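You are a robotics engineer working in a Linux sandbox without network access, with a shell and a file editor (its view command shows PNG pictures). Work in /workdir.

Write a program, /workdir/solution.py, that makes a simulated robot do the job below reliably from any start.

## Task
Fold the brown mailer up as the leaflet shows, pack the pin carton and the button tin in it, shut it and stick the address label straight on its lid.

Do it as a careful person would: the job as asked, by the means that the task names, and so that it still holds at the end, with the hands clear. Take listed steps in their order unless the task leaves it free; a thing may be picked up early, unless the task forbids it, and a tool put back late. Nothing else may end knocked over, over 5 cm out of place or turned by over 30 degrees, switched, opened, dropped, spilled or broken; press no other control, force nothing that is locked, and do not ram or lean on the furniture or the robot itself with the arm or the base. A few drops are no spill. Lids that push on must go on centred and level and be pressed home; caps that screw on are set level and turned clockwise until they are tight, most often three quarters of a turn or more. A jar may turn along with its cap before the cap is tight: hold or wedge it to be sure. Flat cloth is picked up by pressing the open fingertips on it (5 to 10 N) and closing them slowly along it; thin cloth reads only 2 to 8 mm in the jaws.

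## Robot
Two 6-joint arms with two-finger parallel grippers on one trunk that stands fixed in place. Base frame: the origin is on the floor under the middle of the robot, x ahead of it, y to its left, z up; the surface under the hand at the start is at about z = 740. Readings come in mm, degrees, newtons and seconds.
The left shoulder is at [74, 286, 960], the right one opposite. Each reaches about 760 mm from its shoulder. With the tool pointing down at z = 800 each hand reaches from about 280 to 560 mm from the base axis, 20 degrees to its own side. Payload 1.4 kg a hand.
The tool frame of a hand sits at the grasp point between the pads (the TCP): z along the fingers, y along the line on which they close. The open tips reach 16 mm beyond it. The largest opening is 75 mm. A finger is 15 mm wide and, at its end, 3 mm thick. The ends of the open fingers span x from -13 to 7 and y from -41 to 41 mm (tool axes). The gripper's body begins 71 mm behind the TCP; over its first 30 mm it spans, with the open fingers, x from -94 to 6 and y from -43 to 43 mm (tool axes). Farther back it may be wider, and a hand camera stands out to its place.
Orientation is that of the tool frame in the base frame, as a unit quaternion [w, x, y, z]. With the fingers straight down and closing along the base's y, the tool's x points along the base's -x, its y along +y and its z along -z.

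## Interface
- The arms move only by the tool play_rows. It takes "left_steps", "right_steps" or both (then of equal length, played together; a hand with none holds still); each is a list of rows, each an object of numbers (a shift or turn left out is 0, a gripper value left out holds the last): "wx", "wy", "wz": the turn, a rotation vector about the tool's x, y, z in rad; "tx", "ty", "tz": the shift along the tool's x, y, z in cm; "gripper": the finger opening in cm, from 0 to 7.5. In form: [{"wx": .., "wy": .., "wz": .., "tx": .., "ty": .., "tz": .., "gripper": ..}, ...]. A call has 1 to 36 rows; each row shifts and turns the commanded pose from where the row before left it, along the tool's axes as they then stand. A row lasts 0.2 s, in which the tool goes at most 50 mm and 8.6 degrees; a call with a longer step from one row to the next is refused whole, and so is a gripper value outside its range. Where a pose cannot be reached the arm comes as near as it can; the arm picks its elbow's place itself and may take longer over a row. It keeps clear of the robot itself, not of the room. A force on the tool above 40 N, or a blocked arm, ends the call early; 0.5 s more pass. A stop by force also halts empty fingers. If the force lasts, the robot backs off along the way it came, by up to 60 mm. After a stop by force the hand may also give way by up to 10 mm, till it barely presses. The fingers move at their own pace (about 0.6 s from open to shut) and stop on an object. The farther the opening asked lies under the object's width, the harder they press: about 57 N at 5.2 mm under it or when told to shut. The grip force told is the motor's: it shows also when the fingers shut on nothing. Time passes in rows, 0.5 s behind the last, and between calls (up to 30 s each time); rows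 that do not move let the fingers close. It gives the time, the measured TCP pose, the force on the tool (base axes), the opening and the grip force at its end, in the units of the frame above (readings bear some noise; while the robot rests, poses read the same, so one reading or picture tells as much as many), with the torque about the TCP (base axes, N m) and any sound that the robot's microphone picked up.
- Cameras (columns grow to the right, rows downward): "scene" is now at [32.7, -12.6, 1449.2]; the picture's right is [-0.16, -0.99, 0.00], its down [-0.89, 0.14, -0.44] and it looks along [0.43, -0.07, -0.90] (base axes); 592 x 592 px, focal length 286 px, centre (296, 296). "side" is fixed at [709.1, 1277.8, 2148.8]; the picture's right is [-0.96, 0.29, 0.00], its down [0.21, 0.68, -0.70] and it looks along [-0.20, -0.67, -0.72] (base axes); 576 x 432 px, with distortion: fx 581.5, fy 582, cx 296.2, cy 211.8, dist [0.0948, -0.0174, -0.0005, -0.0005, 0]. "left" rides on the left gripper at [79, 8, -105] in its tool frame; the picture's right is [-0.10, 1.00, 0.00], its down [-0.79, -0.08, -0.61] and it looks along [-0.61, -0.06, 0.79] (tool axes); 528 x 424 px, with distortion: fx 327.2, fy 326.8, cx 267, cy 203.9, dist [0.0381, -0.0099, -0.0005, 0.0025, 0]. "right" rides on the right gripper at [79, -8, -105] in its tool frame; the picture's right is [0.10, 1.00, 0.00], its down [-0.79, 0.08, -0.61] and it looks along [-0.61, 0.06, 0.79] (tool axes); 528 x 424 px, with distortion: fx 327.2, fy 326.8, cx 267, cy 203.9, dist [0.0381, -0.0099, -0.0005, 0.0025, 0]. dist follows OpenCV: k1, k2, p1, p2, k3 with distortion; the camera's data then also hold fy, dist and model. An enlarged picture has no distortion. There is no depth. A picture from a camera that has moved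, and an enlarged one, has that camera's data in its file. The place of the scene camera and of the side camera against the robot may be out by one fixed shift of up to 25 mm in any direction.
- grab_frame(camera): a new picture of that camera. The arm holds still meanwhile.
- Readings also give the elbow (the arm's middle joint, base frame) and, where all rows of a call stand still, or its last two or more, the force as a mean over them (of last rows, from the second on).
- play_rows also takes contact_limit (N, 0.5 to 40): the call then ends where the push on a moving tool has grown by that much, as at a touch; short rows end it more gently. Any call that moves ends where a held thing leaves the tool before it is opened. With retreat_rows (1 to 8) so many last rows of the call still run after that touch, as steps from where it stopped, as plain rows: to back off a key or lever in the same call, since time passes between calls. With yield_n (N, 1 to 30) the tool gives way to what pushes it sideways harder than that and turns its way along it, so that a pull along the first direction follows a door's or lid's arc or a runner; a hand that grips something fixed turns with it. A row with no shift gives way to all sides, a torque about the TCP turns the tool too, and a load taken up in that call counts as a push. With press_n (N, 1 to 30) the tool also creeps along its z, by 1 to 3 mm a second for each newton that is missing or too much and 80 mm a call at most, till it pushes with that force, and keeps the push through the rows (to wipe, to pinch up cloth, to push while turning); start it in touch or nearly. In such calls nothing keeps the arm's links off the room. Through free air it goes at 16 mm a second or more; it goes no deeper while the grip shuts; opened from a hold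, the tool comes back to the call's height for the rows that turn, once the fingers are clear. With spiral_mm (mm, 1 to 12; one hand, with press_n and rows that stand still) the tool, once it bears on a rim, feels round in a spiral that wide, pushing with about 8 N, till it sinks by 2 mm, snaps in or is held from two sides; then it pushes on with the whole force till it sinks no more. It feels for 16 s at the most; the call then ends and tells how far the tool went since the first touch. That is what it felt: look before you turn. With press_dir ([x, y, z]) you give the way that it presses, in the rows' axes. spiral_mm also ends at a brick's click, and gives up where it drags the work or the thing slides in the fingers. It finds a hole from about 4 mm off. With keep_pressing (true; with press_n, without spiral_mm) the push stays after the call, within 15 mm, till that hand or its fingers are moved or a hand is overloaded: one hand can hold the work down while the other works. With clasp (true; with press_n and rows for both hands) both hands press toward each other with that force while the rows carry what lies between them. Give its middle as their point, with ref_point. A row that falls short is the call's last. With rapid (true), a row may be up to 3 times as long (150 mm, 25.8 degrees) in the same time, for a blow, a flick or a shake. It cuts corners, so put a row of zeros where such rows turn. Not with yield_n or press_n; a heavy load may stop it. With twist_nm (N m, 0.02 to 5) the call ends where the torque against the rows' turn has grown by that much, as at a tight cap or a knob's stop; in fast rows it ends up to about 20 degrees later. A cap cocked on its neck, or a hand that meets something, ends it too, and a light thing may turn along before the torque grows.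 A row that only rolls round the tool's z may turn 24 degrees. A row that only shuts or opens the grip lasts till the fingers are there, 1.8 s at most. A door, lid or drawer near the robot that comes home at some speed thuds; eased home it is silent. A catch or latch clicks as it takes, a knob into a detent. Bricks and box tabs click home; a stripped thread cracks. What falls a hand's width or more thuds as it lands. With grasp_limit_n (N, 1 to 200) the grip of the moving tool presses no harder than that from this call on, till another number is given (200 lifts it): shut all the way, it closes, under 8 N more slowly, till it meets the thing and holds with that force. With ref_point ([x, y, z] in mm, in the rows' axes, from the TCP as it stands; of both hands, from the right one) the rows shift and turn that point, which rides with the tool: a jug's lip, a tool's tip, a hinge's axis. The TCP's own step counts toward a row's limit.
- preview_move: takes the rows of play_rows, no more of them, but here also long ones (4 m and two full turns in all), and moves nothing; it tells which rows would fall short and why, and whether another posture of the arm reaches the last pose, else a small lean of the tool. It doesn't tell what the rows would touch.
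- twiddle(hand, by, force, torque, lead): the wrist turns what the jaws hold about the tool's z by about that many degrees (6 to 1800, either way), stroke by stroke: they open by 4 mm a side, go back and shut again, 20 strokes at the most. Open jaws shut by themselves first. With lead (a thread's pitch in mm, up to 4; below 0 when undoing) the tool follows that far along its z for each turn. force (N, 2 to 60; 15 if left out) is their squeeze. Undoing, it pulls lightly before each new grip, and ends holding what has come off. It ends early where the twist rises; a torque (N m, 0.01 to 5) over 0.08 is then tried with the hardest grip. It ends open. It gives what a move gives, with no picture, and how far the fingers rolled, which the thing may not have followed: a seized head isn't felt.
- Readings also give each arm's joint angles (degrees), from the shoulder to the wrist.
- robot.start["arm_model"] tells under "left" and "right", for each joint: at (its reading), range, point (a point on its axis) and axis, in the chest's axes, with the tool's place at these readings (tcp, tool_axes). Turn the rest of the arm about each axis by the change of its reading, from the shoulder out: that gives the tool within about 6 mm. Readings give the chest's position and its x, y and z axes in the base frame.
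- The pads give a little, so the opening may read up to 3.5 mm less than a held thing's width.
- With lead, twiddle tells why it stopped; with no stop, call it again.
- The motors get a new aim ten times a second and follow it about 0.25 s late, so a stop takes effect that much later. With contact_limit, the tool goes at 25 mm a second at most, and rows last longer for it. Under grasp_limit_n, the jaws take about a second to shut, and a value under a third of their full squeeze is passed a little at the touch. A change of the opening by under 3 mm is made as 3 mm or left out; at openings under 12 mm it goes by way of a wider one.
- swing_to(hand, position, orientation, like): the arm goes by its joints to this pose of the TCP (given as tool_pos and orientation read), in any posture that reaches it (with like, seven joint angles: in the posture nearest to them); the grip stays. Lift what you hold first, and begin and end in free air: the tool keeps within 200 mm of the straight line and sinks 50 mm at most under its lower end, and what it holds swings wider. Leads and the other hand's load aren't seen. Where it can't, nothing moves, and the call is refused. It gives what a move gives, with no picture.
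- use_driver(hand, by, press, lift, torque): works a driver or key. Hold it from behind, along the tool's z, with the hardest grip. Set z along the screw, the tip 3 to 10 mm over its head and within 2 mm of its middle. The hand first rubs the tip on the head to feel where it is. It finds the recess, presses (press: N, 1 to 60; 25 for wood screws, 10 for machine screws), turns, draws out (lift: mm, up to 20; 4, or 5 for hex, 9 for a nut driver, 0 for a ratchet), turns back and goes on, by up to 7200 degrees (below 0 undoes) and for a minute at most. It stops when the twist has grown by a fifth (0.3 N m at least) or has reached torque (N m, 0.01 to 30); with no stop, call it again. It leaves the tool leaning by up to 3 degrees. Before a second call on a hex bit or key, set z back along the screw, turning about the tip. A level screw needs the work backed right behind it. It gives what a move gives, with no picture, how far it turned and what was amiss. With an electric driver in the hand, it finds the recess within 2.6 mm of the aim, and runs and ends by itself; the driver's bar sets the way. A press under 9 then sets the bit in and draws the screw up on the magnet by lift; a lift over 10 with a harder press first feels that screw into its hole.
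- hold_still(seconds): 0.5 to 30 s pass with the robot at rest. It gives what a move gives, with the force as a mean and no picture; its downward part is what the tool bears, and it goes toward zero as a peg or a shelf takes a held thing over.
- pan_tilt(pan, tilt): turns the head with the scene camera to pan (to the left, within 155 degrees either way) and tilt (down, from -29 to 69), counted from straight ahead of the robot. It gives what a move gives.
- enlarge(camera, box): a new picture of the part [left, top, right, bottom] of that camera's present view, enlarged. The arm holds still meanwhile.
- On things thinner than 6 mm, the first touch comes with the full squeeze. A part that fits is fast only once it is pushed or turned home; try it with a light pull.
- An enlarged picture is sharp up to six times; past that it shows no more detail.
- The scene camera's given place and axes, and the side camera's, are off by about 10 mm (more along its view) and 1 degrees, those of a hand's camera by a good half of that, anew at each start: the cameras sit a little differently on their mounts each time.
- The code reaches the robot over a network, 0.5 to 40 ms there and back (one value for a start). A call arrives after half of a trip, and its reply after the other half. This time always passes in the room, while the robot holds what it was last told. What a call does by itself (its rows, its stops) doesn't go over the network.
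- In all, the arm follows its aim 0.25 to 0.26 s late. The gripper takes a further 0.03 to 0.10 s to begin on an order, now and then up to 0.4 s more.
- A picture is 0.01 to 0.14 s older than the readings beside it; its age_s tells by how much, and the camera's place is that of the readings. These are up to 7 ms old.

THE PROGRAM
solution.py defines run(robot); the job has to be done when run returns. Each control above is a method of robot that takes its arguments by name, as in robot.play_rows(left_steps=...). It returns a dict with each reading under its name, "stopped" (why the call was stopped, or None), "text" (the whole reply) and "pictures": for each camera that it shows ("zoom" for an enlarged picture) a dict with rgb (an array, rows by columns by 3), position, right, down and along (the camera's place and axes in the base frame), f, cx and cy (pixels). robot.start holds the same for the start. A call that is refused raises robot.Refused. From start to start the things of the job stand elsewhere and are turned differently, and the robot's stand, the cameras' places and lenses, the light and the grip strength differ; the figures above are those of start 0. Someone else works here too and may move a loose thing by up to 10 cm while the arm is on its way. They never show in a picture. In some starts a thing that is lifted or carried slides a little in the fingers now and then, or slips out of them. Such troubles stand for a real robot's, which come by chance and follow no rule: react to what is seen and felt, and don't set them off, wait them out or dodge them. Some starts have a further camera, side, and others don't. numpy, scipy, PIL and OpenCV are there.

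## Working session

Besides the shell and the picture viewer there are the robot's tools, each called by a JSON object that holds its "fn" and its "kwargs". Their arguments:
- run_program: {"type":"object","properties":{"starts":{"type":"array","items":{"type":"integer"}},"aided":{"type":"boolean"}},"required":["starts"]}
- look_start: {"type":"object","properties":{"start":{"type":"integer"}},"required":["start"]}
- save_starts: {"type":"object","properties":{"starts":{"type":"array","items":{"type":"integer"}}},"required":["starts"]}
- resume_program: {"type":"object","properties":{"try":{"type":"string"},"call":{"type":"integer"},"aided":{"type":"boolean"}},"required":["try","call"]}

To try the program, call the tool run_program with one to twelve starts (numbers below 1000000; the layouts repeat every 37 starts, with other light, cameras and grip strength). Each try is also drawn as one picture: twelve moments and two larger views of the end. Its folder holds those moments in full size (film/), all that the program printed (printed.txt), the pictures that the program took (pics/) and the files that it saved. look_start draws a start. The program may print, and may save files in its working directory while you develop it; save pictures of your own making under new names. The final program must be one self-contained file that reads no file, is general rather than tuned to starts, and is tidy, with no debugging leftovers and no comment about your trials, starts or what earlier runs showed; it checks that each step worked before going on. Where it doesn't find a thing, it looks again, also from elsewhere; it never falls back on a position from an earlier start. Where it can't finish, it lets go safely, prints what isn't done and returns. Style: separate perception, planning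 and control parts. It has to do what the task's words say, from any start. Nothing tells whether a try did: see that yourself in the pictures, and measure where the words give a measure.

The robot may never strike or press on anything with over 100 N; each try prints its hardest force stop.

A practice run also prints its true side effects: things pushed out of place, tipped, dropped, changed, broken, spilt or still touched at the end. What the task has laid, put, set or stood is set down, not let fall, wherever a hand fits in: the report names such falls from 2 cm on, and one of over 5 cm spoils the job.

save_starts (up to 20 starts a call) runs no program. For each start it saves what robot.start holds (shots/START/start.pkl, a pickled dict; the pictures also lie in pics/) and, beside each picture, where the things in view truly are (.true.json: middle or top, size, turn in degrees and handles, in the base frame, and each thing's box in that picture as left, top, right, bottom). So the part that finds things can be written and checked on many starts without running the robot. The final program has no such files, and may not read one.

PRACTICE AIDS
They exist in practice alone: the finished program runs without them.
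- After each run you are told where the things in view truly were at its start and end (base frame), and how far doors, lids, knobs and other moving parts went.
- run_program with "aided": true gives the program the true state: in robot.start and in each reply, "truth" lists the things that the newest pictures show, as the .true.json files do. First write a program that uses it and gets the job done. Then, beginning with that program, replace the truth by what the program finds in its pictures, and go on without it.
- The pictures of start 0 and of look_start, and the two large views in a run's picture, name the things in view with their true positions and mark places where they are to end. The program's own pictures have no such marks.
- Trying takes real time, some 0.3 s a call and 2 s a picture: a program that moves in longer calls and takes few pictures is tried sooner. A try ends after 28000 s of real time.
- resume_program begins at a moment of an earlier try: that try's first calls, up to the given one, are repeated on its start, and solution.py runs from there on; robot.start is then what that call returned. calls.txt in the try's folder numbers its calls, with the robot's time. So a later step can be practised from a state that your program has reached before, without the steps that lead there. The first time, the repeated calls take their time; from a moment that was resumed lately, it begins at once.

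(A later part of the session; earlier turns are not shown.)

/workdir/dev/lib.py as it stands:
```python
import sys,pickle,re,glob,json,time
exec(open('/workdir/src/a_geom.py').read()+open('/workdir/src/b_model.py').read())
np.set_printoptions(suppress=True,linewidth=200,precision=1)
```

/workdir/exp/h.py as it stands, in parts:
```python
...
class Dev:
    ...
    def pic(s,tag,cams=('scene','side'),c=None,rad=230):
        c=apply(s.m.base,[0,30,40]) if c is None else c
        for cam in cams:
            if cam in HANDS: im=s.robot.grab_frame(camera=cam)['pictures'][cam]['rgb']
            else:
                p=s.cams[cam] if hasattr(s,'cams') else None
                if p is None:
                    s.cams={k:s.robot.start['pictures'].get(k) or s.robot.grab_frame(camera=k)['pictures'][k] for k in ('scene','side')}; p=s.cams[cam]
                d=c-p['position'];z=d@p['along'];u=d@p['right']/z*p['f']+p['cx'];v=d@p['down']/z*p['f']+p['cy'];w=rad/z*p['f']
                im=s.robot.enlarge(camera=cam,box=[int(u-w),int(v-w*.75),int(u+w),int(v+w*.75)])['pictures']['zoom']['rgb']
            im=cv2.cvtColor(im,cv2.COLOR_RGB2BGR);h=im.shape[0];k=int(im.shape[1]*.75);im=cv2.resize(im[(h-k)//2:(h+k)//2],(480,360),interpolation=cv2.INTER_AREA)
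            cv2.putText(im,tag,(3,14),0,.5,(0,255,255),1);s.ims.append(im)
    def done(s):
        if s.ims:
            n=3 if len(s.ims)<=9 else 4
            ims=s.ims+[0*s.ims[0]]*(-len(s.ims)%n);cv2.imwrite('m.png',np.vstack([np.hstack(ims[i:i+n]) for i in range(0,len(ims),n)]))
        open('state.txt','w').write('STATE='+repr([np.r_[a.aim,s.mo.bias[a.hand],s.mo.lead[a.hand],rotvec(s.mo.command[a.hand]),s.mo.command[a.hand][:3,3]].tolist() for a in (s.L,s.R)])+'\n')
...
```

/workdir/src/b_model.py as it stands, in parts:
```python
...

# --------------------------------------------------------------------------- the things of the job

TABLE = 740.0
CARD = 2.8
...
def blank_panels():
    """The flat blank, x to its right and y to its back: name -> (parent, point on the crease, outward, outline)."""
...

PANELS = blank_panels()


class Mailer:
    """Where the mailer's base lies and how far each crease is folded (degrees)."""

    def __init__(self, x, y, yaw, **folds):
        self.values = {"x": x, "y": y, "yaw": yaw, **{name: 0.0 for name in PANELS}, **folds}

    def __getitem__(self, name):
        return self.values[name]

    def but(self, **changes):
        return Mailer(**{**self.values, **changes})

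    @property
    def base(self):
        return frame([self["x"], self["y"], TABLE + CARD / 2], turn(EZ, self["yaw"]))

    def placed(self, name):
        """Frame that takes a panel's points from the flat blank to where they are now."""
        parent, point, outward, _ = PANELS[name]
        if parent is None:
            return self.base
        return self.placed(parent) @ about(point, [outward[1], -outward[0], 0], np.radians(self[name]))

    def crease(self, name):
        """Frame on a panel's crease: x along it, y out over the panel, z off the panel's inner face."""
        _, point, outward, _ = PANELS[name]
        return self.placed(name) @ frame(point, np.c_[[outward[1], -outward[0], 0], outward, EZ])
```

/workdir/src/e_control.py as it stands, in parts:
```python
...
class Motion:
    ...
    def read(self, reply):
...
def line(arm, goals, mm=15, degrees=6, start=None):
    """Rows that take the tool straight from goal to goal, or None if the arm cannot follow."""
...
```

```bash
cd /workdir; cat shots/3/pics/000_scene.true.json | python3 -c "
import json,sys
d=json.load(sys.stdin); d=d if isinstance(d,list) else d.get('things',d)
for t in d[:6]: print(t)"; cat >> dev/lib.py <<'E'
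def layout(i):
    o={}
    for f in glob.glob(f'/workdir/shots/{i}/pics/*.true.json'):
        d=json.load(open(f)); d=d if isinstance(d,list) else d.get('things',d)
        for t in d: o[t['name']]=t
    return o
def shot(i): return pickle.load(open(f'/workdir/shots/{i}/start.pkl','rb'))
E
cat > /tmp/a.py <<'E'
exec(open('/workdir/dev/lib.py').read())
ims=[]
for i in range(37):
    s=shot(i);p=s['pictures']['scene']
    X,Y=np.meshgrid(np.arange(1000,100,-5.),np.arange(700,-700,-5.),indexing='ij');d=np.stack([X,Y,0*X+740],-1)-p['position']
    z=d@p['along'];im=cv2.remap(p['rgb'][...,::-1],(d@p['right']/z*p['f']+p['cx']).astype('f'),(d@p['down']/z*p['f']+p['cy']).astype('f'),1)
    cv2.circle(im,(140,(1000-430)//5),48,(0,0,255));cv2.putText(im,str(i),(2,14),0,.5,(0,255,255));ims.append(im)
ims+=[0*im]*5
cv2.imwrite('/tmp/m.png',np.vstack([np.hstack(ims[i:i+6]) for i in range(0,42,6)]))
E
python3 /tmp/a.py
```

```text
{'name': 'brown mailer', 'centre': [434.0, 44.0, 741.0], 'size': [186.0, 108.0, 3.0], 'yaw': -141.0, 'tilt': 0, 'foot_top_z': [740.0, 743.0], 'box': [213, 300, 280, 358]}
{'name': 'pin carton', 'centre': [678.0, 244.0, 748.0], 'size': [90.0, 52.0, 17.0], 'yaw': 179.0, 'tilt': 0, 'foot_top_z': [740.0, 757.0], 'box': [172, 264, 189, 288]}
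{'name': 'brown mailer inside', 'top': [437.0, 41.0, 743.0], 'size': [142.0, 81.0], 'yaw': -141.0}
{'name': 'button tin', 'centre': [474.0, 254.0, 748.0], 'size': [80.0, 50.0, 17.0], 'yaw': -91.0, 'tilt': 0, 'foot_top_z': [740.0, 757.0], 'box': [161, 318, 190, 339]}
{'name': 'address label', 'centre': [384.0, -452.0, 815.0], 'size': [60.0, 85.0, 0.0], 'yaw': -70.0, 'tilt': 0, 'foot_top_z': [814.0, 816.0], 'box': [393, 287, 428, 312]}
{'name': 'brown mailer front wall', 'centre': [382.0, 109.0, 741.0], 'moves': 'turns', 'axis': [0.78, 0.63, 0.0], 'pivot': [400.0, 86.0, 741.0], 'now': 0.0, 'shut_open': [90.0, 0.0], 'box': [199, 323, 256, 373]}
```

View /tmp/m.png

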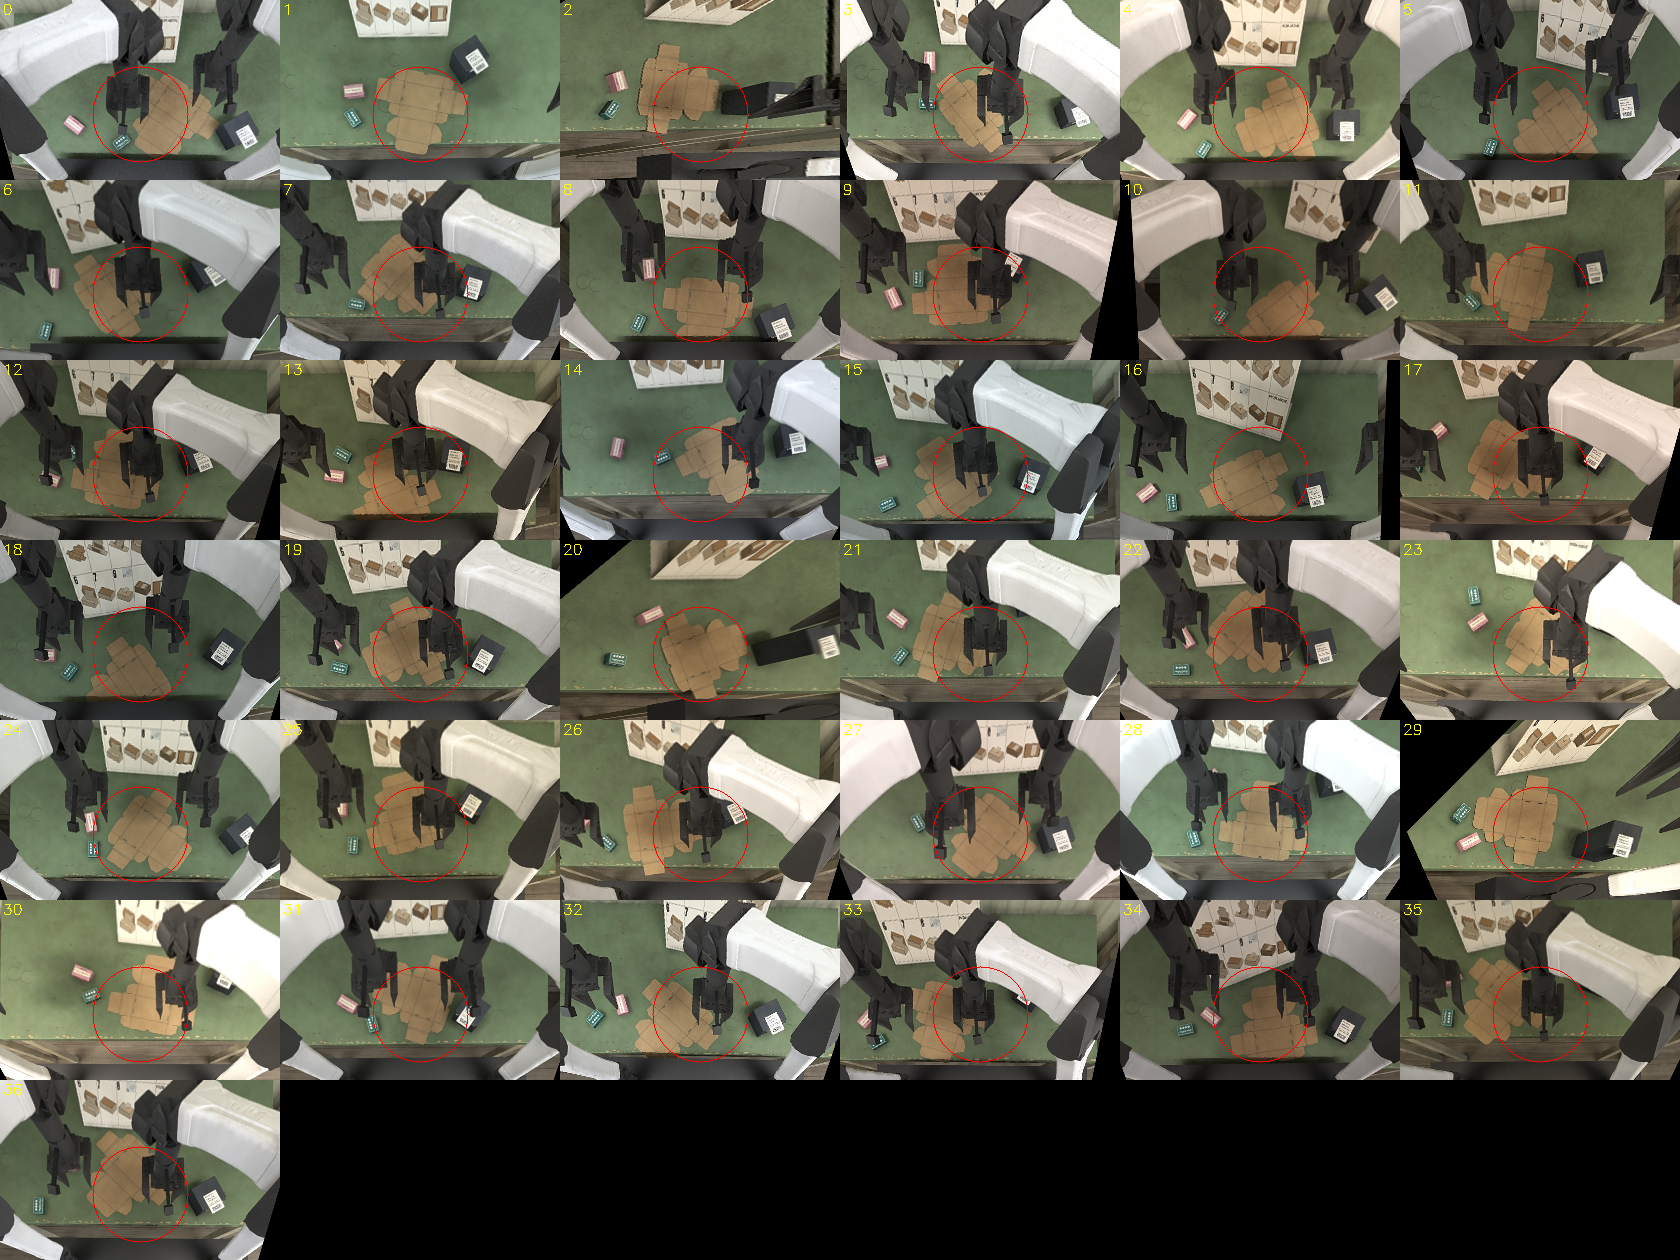

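```bash
cd /workdir; mkdir -p old; cp -r src exp old/; cat > src/a_geom.py <<'E'
from collections import namedtuple
from itertools import product

import cv2
import numpy as np
from scipy.ndimage import map_coordinates
from scipy.optimize import least_squares
from scipy.sparse import coo_matrix
from scipy.sparse.csgraph import dijkstra
from scipy.spatial.transform import Rotation

HANDS = ("left", "right")
EX, EY, EZ = np.eye(3)


class Trouble(Exception):
    """A step could not be done."""


# =========================================================================== geometry

def rot(vector):
    """Rotation matrices of rotation vectors (rad)."""
    vector = np.asarray(vector, float)
    if vector.ndim == 1:
        return cv2.Rodrigues(vector)[0]
    return Rotation.from_rotvec(vector.reshape(-1, 3)).as_matrix().reshape(vector.shape + (3,))


def rotvec(matrix):
    return Rotation.from_matrix(matrix[:3, :3]).as_rotvec()


def turn(axis, degrees):
    return rot(np.radians(degrees)[..., None] * np.asarray(axis, float))


def frame(position=(0, 0, 0), rotation=np.eye(3)):
    T = np.zeros(np.broadcast_shapes(np.shape(position)[:-1], np.shape(rotation)[:-2]) + (4, 4))
    T[..., :3, :3], T[..., :3, 3], T[..., 3, 3] = rotation, position, 1
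    return T


def small_frame(six):
    """Frame of a rotation vector followed by a shift."""
    return frame(six[3:], rot(six[:3]))


def level_frame(place, z):
    """Frames of places (x, y, yaw) at a height."""
    place = np.asarray(place, float)
    return frame(place * [1, 1, 0] + z * EZ, turn(EZ, place[..., 2]))


def inverse(T):
    return frame(-T[:3, :3].T @ T[:3, 3], T[:3, :3].T)


def apply(T, points):
    return np.asarray(points, float) @ T[:3, :3].T + T[:3, 3]


def about(point, axis, degrees):
    """Frame that turns about a line."""
    R = turn(axis, degrees)
    return frame(point - R @ point, R)


def norm(v):
    return np.linalg.norm(v, axis=-1)


def unit(v):
    return v / np.maximum(norm(v)[..., None], 1e-12)


def sind(degrees):
    return np.sin(np.radians(degrees))


def cosd(degrees):
    return np.cos(np.radians(degrees))


def bearing(v):
    return np.degrees(np.arctan2(v[..., 1], v[..., 0]))


def wrap(degrees, period=360):
    return (degrees + period / 2) % period - period / 2


def gap(A, B):
    """Distance (mm) and angle (degrees) between frames."""
    cosine = ((A[..., :3, :3] * B[..., :3, :3]).sum((-1, -2)) - 1) / 2
    return norm(A[..., :3, 3] - B[..., :3, 3]), np.degrees(np.arccos(np.clip(cosine, -1, 1)))


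def blend(A, B, share):
    share = np.asarray(share)[..., None]
    step = rotvec(A[:3, :3].T @ B[:3, :3])
    return frame(A[:3, 3] + share * (B[:3, 3] - A[:3, 3]), A[:3, :3] @ rot(step * share))


def between(A, B, mm, degrees):
    """Frames that lead from A to B in steps no longer than given."""
    far, angle = gap(A, B)
    count = int(max(1, np.ceil(far / mm), np.ceil(angle / degrees)))
    return blend(A, B, np.arange(1, count + 1) / count)


def rectangle(length, width):
    return np.array([[1, -1, 0], [1, 1, 0], [-1, 1, 0], [-1, -1, 0]]) * [length / 2, width / 2, 0]


def along_outline(outline, spacing, trim=0):
    """Points along an anticlockwise outline, and the outward normal at each."""
    points, normals = [], []
    for a, b in zip(outline, np.roll(outline, -1, 0)):
        length = norm(b - a)
        count = int(np.ceil((length - 2 * trim) / spacing))
        for i in range(count):
            points.append(a + unit(b - a) * (trim + (i + 0.5) * (length - 2 * trim) / count))
            normals.append(np.cross(unit(b - a), EZ))
    return np.array(points), np.array(normals)


class Prism:
    """A convex anticlockwise outline with a thickness, placed by a frame at its middle plane."""

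    def __init__(self, T, outline, thickness):
        self.T, self.outline, self.thickness = T, outline, thickness
        sides = unit(np.roll(outline, -1, 0) - outline)
        self.normals = np.c_[sides[:, 1], -sides[:, 0]] @ T[:3, :2].T
        self.limits = (self.normals * apply(T, outline)).sum(1)

    def distance(self, points):
        beside = (points @ self.normals.T - self.limits).max(-1)
        above = np.abs((points - self.T[:3, 3]) @ self.T[:3, 2]) - self.thickness / 2
        return np.hypot(np.maximum(beside, 0), np.maximum(above, 0)) + np.minimum(np.maximum(beside, above), 0)


# =========================================================================== the robot

JOINTS = [0, 1, 3, 4, 5, 6]
LOW, HIGH = np.radians([[-148, -88, 2, -88, 2, -118], [173, 118, 175, 88, 178, 118]])
SHOULDER = np.array([60, -300, 960.0])
UPPER_ARM, FOREARM, CRANK = 264.0, np.hypot(245, 60), np.arctan2(60, 245)
BEAM = Prism(frame([40, 0, 819]), rectangle(244, 800), 86)
TIP = np.array([0, 0, 16.0])


def attitude(heading, pitch=0, roll=0):
    """Tool rotation: fingers down with the body towards heading, tipped forward, rolled about the heading."""
    return turn(EZ, heading) @ turn(EX, roll) @ turn(EY, -pitch) @ np.diag([-1.0, 1, -1])


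def tool_at(point, rotation, tip=TIP):
    """Tool frame that puts a point of the tool at a point."""
    return frame(point - rotation @ tip, rotation)


def tool_frame(reply, hand):
    w, x, y, z = reply[hand + "_orientation"]
    return frame(reply[hand + "_tool_pos"], Rotation.from_quat([x, y, z, w]).as_matrix())


def linkage(q, side):
    """Tool frames of joint angles, and a point on and the direction of each joint's axis."""
    q1, q2, q3, q4, q5, q6 = np.moveaxis(q, -1, 0)[..., None]
    out, across = np.cos(q1) * EX + np.sin(q1) * EY, np.cos(q1) * EY - np.sin(q1) * EX

    def leaning(angle):
        return np.cos(angle) * EZ + np.sin(angle) * out

    shoulder = SHOULDER + 20 * out
    elbow = shoulder + UPPER_ARM * leaning(q2)
    cuff = elbow + FOREARM * leaning(q2 + q3 - CRANK)
    ahead, below = leaning(q2 + q3 + q4), leaning(q2 + q3 + q4 + np.pi / 2)
    wrist = cuff + 74 * ahead
    z = np.sin(q5) * ahead + np.cos(q5) * across
    x = np.cos(q6) * below + np.sin(q6) * np.cross(z, below)
    mirror = np.array([1, -side, 1.0])
    T = frame((wrist + 166.3 * z + 44 * x) * mirror,
              np.stack([x * mirror, np.cross(z * mirror, x * mirror), z * mirror], -1))
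    points = np.stack([SHOULDER + 0 * out, shoulder, elbow, cuff, wrist - 39.5 * below, wrist + 35.3 * z], -2)
    axes = np.stack([EZ + 0 * out, across, across, across, below, z], -2)
    return T, points * mirror, axes * mirror * -side


def joint_angles(T, side):
    """Joint angles of tool frames, and how many degrees they keep from the arm's limits."""
    mirror = np.array([1, -side, 1.0])
    x, z = T[..., :3, 0] * mirror, T[..., :3, 2] * mirror
    wrist = T[..., :3, 3] * mirror - 166.3 * z - 44 * x - SHOULDER
    q1 = np.arctan2(wrist[..., 1], wrist[..., 0])
    c, s = np.cos(q1), np.sin(q1)
    dip = np.arctan2(-z[..., 2], z[..., 0] * c + z[..., 1] * s)
    q5 = np.arccos(np.clip(z[..., 1] * c - z[..., 0] * s, -1, 1))
    below = -np.stack([np.sin(dip) * c, np.sin(dip) * s, np.cos(dip)], -1)
    q6 = np.arctan2((np.cross(z, below) * x).sum(-1), (below * x).sum(-1))
    out, up = norm(wrist[..., :2]) - 20 - 74 * np.cos(dip), wrist[..., 2] + 74 * np.sin(dip)
    bend = np.arccos(np.clip((out ** 2 + up ** 2 - UPPER_ARM ** 2 - FOREARM ** 2) / (2 * UPPER_ARM * FOREARM), -1, 1))
    q2 = np.arctan2(out, up) - np.arctan2(FOREARM * np.sin(bend), UPPER_ARM + FOREARM * np.cos(bend))
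    q = np.stack([q1, q2, bend + CRANK, dip - q2 - bend - CRANK + np.pi / 2, q5, q6], -1)
    return q, np.degrees(np.minimum(np.minimum(q - LOW, HIGH - q).min(-1), bend - 0.3))


class Arm:
    """One arm: where its tool truly is for given joint readings, as far as that has been measured."""

    PLAY = np.radians([0.09, 0.07, 0.02, 0.03, 0.08, 0.08])
    FLEX = np.radians([0, 0.081, -0.022, 0.313, 0.176, 0])
    WRIST_PLAY = np.radians([0, 0, 0, 0.15, 0, 0])
    GAIN = np.radians([0.12, -0.28, 0.07, 0.1, -0.21, 0.03])
    MIDDLE = np.radians([40, 35, 75, 60, 90, 0])
    LEAN = about(1000 * EZ, EY, -0.8)
    WEIGHTS = np.triu(np.ones((6, 5)), -1) * np.array([1.47, 0.98, 0.47, 0.4, 0.7]) * 9.81e-3

    # Balls (x, y, z, radius) in the tool frame that stand for one shut finger and for the rest of the hand.
    FINGER = np.array([(x, radius, z, radius) for z, radius, back, count in
                       ((14, 2, -6, 2), (4, 3, -14, 3), (-7, 4, -23, 3), (-20, 6.5, -33, 3), (-36, 10, -45, 3),
                        (-56, 14, -58, 3)) for x in np.linspace(back, 7 - radius, count)])
    PALM = np.array([(x, y, -86, 16) for x in (-80, -56, -32, -8) for y in (-29, 0, 29)]
                    + [(-44, 0, -125, 36), (15, 0, -122, 12), (45, 0, -118, 12), (84, 0, -112, 25)], float)
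    RADII = np.r_[FINGER[:, 3], FINGER[:, 3], PALM[:, 3], 36, 36, 50, 40, 40, 40, 45]
    FINGERS = 2 * len(FINGER)

    def __init__(self, start, hand):
        self.hand = hand
        self.side = 1 if hand == "left" else -1
        self.shoulder = SHOULDER * [1, -self.side, 1]
        self.offsets, self.mount_error, self.shift = np.zeros(6), np.zeros(6), np.zeros(3)
        self.q = joint_angles(tool_frame(start, hand), self.side)[0]
        self.aim = self.q.copy()
        self.way = np.zeros(6)
        self.opening = start[hand + "_gripper_width"]

    def strain(self, q):
        """How far the joints lie from their readings through the gears' error and the arm's weight."""
        T, points, axes = linkage(q, self.side)
        hand = (T @ [-40, 0, -90, 1])[..., None, :3]
        centres = np.concatenate([(points[..., 1:4, :] + points[..., 2:5, :]) / 2, points[..., 5:, :], hand], -2)
        levers = self.WEIGHTS @ centres - self.WEIGHTS.sum(1)[:, None] * points
        load = levers[..., 0] * axes[..., 1] - levers[..., 1] * axes[..., 0]
        return self.FLEX * load + self.WRIST_PLAY * np.tanh(load / 0.05) + self.GAIN * (q - self.MIDDLE)

    def pose_at(self, q, way=0):
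        true = q + self.strain(q) - self.PLAY * way + self.offsets
        return frame(self.shift) @ self.LEAN @ linkage(true, self.side)[0]

    @property
    def pose(self):
        return self.pose_at(self.q, self.way)

    @property
    def aimed(self):
        return self.pose_at(self.aim)

    def reach(self, goals, exact=True):
        """Joint readings at which the tool is truly at the goals, and the degrees left to the arm's limits."""
        q = joint_angles(inverse(frame(self.shift) @ self.LEAN) @ goals, self.side)[0]
        straight = q[..., 2] - CRANK - 0.3
        q = q - self.offsets
        if exact:
            q = q - self.strain(q)
        return q, np.degrees(np.minimum(np.minimum(q - LOW, HIGH - q).min(-1), straight))

    def balls(self, q, opening):
        """Centres of the balls of RADII for rows of joint readings."""
        T, points, axes = linkage(np.atleast_2d(q) + self.offsets, self.side)
        finger = self.FINGER[:, :3] + np.broadcast_to(opening, len(T))[:, None, None] / 2 * EY
        palm = np.broadcast_to(self.PALM[:, :3], (len(T), len(self.PALM), 3))
        hand = np.concatenate([finger, finger * [1, -1, 1], palm], 1) @ T[:, :3, :3].transpose(0, 2, 1) + T[:, None, :3, 3]
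        elbow, cuff, motor = points[:, 2], points[:, 3], points[:, 4]
        links = [motor + 39.5 * axes[:, 4], motor] + [cuff + (elbow - cuff) * i / 4 for i in range(5)]
        return apply(frame(self.shift) @ self.LEAN, np.concatenate([hand, np.stack(links, 1)], 1))
E
python3 - <<'E'
s=open('/workdir/src/b_model.py').read()
s=s[:s.index('class Mailer')].replace('# --------------------------------------------------------------------------- the','# =========================================================================== the')
s+='''class Mailer:
    """Where the mailer's base lies (x, y, yaw) and how far each crease is folded (degrees)."""

    def __init__(self, place, **folds):
        self.place = np.array(place, float)
        self.folds = {**dict.fromkeys(PANELS, 0.0), **folds}
        self.base = level_frame(self.place, TABLE + CARD / 2)
        self.known = {"base": np.eye(4)}

    def __getitem__(self, name):
        return self.folds[name]

    def but(self, place=None, **folds):
        return Mailer(self.place if place is None else place, **{**self.folds, **folds})

    def folded(self, name):
        """Frame that takes a panel's points from the flat blank to where they are against the base."""
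        if name not in self.known:
            parent, point, outward, _ = PANELS[name]
            self.known[name] = self.folded(parent) @ about(point, [outward[1], -outward[0], 0], self[name])
        return self.known[name]

    def crease(self, name):
        """Frame on a panel's crease, against the base: x along it, y where the panel lies unfolded, z inward."""
        parent, point, outward, _ = PANELS[name]
        return self.folded(parent) @ frame(point, np.c_[[outward[1], -outward[0], 0], outward, EZ])

    def solids(self):
        return [Prism(self.base @ self.folded(name), HULLS[name], CARD) for name in PANELS]


class World:
    """What is known of the table and of the things on it."""

    def __init__(self):
        self.mailer = None
        self.things = {}
        self.edge = np.array([1, 0, -330.0])

    def on_table(self, points):
        """How far points lie behind the table's near edge."""
        return points[..., :2] @ self.edge[:2] + self.edge[2]
'''
s=s.replace("PANELS = blank_panels()\n","PANELS = blank_panels()\nHULLS = {name: outline[cv2.convexHull(outline[:, :2].astype(np.float32), returnPoints=False).ravel()]\n         for name, (_, _, _, outline) in PANELS.items()}\n")
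open('/workdir/src/b_model.py','w').write(s)
E
cat > /tmp/a.py <<'E'
exec(open('/workdir/dev/lib.py').read())
O={};exec(open('/workdir/old/src/a_geom.py').read(),O)
st=shot(28);np.set_printoptions(precision=3)
for h in HANDS:
    a,b=Arm(st,h),O['Arm'](st,h);q=np.radians([30,40,70,20,60,50]);a.offsets=b.offsets=np.radians([1,2,3,1,2,3.])
    print(gap(a.pose_at(q,1),b.pose_at(q,1)),np.degrees(a.q-b.q),np.degrees(a.reach(a.pose_at(q))[0]),np.abs(linkage(q,a.side)[2]-b.chain.links(q)[2]).max(),a.balls(q,10).shape,a.RADII.shape)
m=Mailer([400,0,0]);print([ (n,float(s.distance(apply(m.base,PANELS[n][3].mean(0))))) for n,s in zip(PANELS,m.solids())])
print([cv2.contourArea(p[3][:,:2].astype('f'),True)>0 for p in PANELS.values()])
E
python3 /tmp/a.py; cat dev/flat.py
```

```text
import numpy as np, cv2, pickle
from scipy.spatial.transform import Rotation as Rot
from scipy.optimize import least_squares
from scipy.ndimage import map_coordinates
HALF=[(0,-111.4+10),(7,-111.4+7.5),(11,-111.4),(89.9,-111.4),(90,-109.5),(115,-108.5),(140.3,-95),(140.3,-61),(137,-57.6),None,(137,-55.6),(151.2,-55.6),(151.2,-51.5),(215.3,-49),(215.3,-38.5),None,(215.3,-19),(215.3,19),None,(215.3,38.5),(215.3,49),(151.2,51.5),(151.2,55.6),(140,55.6),None,(137,57.6),(140.3,61),(140.3,95),(115,109),(90,110.5),None,(86,115.8),(92,117.1),(100,121.1),(108,127.3),(118,138.6),(131.4,158),(131.4,193.3),(82.4,210.6),(82.4,216.6),(77.5,216.6),(77.5,247),(75.7,256),(70.5,263.5),(63,267.5),(55,268.7),(0,268.7)]
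def samples(step=4):
    P=[];N=[];I=[]
    for k,(a,b) in enumerate(zip(HALF,HALF[1:])):
        if a is None or b is None: continue
        a=np.array(a,float);b=np.array(b,float);L=np.linalg.norm(b-a);d=(b-a)/L;n=np.array([d[1],-d[0]])
        m=max(1,int(L/step))
        for t in (np.arange(m)+.5)/m:
            for s in (1,-1):
                P.append(np.r_[(a+t*(b-a))*[s,1],0]);N.append(np.r_[n*[s,1],0]);I.append(k)
    return np.array(P),np.array(N),np.array(I)
def camT(p):
    T=np.eye(4);R=np.stack([p['right'],p['down'],p['along']],1);u,_,v=np.linalg.svd(R);T[:3,:3]=u@v;T[:3,3]=p['position'];return T
def proj(p,T,P):
    c=(P-T[:3,3])@T[:3,:3];x=c[...,0]/c[...,2];y=c[...,1]/c[...,2]
    if 'dist' in p:
        k1,k2,p1,p2,k3=p['dist'];r=x*x+y*y;g=1+k1*r+k2*r*r
        g=np.where(r>2,1,g)
        x,y=x*g+2*p1*x*y+p2*(r+2*x*x),y*g+p1*(r+2*y*y)+2*p2*x*y
    return np.stack([x*p['f']+p['cx']-.5,y*p.get('fy',p['f'])+p['cy']-.5],-1)
def exp(v):
    T=np.eye(4);T[:3,:3]=Rot.from_rotvec(v[:3]).as_matrix();T[:3,3]=v[3:];return T
def log(T): return np.r_[Rot.from_matrix(T[:3,:3]).as_rotvec(),T[:3,3]]
def pose(r,h):
    T=np.eye(4); w,x,y,z=r[h+'_orientation']; T[:3,:3]=Rot.from_quat([x,y,z,w]).as_matrix(); T[:3,3]=r[h+'_tool_pos']; return T
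def fit(p,B,T=None):
    T=camT(p) if T is None else T
    P,N,I=samples();P=P@B[:3,:3].T+B[:3,3];N=N@B[:3,:3].T
    im=cv2.GaussianBlur(p['rgb'].astype('f4'),(0,0),.7);H,W=im.shape[:2]
    F=im[...,0]-0.5*im[...,1];chrom=(im[...,0]-im[...,2])/(im.sum(-1)+30);rg=(im[...,0]-im[...,1])/(im.sum(-1)+30)
    for rng in (40,30,20,12,8,5,3,3,2):
        uv=proj(p,T,P);tn=proj(p,T,P+np.cross([0,0,1],N)*.1)-uv;n=np.stack([tn[:,1],-tn[:,0]],1);n/=np.linalg.norm(n,axis=1)[:,None]
        sc=np.sum((proj(p,T,P+N*.1)-uv)*n,1)*10;n*=np.sign(sc)[:,None];sc=abs(sc)
        s=np.arange(-rng-1,rng+1.01,.5);Q=uv[:,None]+s[None,:,None]*n[:,None]
        f=map_coordinates(F,[Q[...,1],Q[...,0]],order=1,cval=np.nan);g=np.nan_to_num(f[:,:-2]-f[:,2:])
        o=Q[:,1:-1]+5*n[:,None]; g=g*(map_coordinates(im[...,1]-im[...,2],[o[...,1],o[...,0]],order=1)>8)
        k=np.clip(g.argmax(1),1,g.shape[1]-2);i=np.arange(len(k));a,b,c=g[i,k-1],g[i,k],g[i,k+1]
        off=s[k+1]+.5*np.clip((a-c)/(2*(a-2*b+c)-1e-6),-1,1);ok=(b>7)&(((P-T[:3,3])@T[:3,2])>20)
        tg=uv+off[:,None]*n
        r=least_squares(lambda v:np.r_[np.sum((proj(p,T@exp(v),P[ok])-tg[ok])*n[ok],1)],np.zeros(6),x_scale=[.01]*3+[3]*3,loss='cauchy',f_scale=rng/6)
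        T=T@exp(r.x)
    res=-r.fun/sc[ok]
    return T,I[ok],res,r.fun,(np.sum(N*(T[:3,3]-P),1)>0)[ok]Traceback (most recent call last):
  File "/tmp/a.py", line 5, in <module>
    a,b=Arm(st,h),O['Arm'](st,h);q=np.radians([30,40,70,20,60,50]);a.offsets=b.offsets=np.radians([1,2,3,1,2,3.])
        ~~~^^^^^^
  File "<string>", line 293, in __init__
NameError: name 'Chain' is not defined
```

```bash
cd /workdir; python3 - <<'E'
s=open('/workdir/src/b_model.py').read()
open('/workdir/src/b_model.py','w').write('\n\n'+s[s.index('# ====='):])
E
sed -i "s#open('/workdir/old/src/a_geom.py').read()#open('/workdir/old/src/a_geom.py').read()+open('/workdir/old/src/b_model.py').read()#" /tmp/a.py; python3 /tmp/a.py
```

```text
(np.float64(0.023277867022436345), np.float64(0.0044009302792863605)) [ 0.019 -0.029  0.01  -0.015  0.053  0.018] [30.    39.998 70.    20.005 60.    50.   ] 7.62971359059561e-05 (1, 57, 3) (57,)
(np.float64(0.09897199991817744), np.float64(0.007733223521277238)) [ 0.042 -0.093  0.13  -0.105  0.001  0.031] [30.    39.998 70.    20.005 60.    50.   ] 0.00010104661688820071 (1, 57, 3) (57,)
[('base', -1.4), ('front', -1.4), ('back', -1.4), ('lid', -1.4), ('tuck', -1.4), ('outerR', -1.4), ('topR', -1.4), ('innerR', -1.4), ('back_earR', -1.4), ('front_earR', -1.4), ('wingR', -1.4), ('outerL', -1.4), ('topL', -1.4), ('innerL', -1.4), ('back_earL', -1.4), ('front_earL', -1.4), ('wingL', -1.4)]
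[True, True, True, True, True, True, True, True, True, True, True, True, True, True, True, True, True]
```

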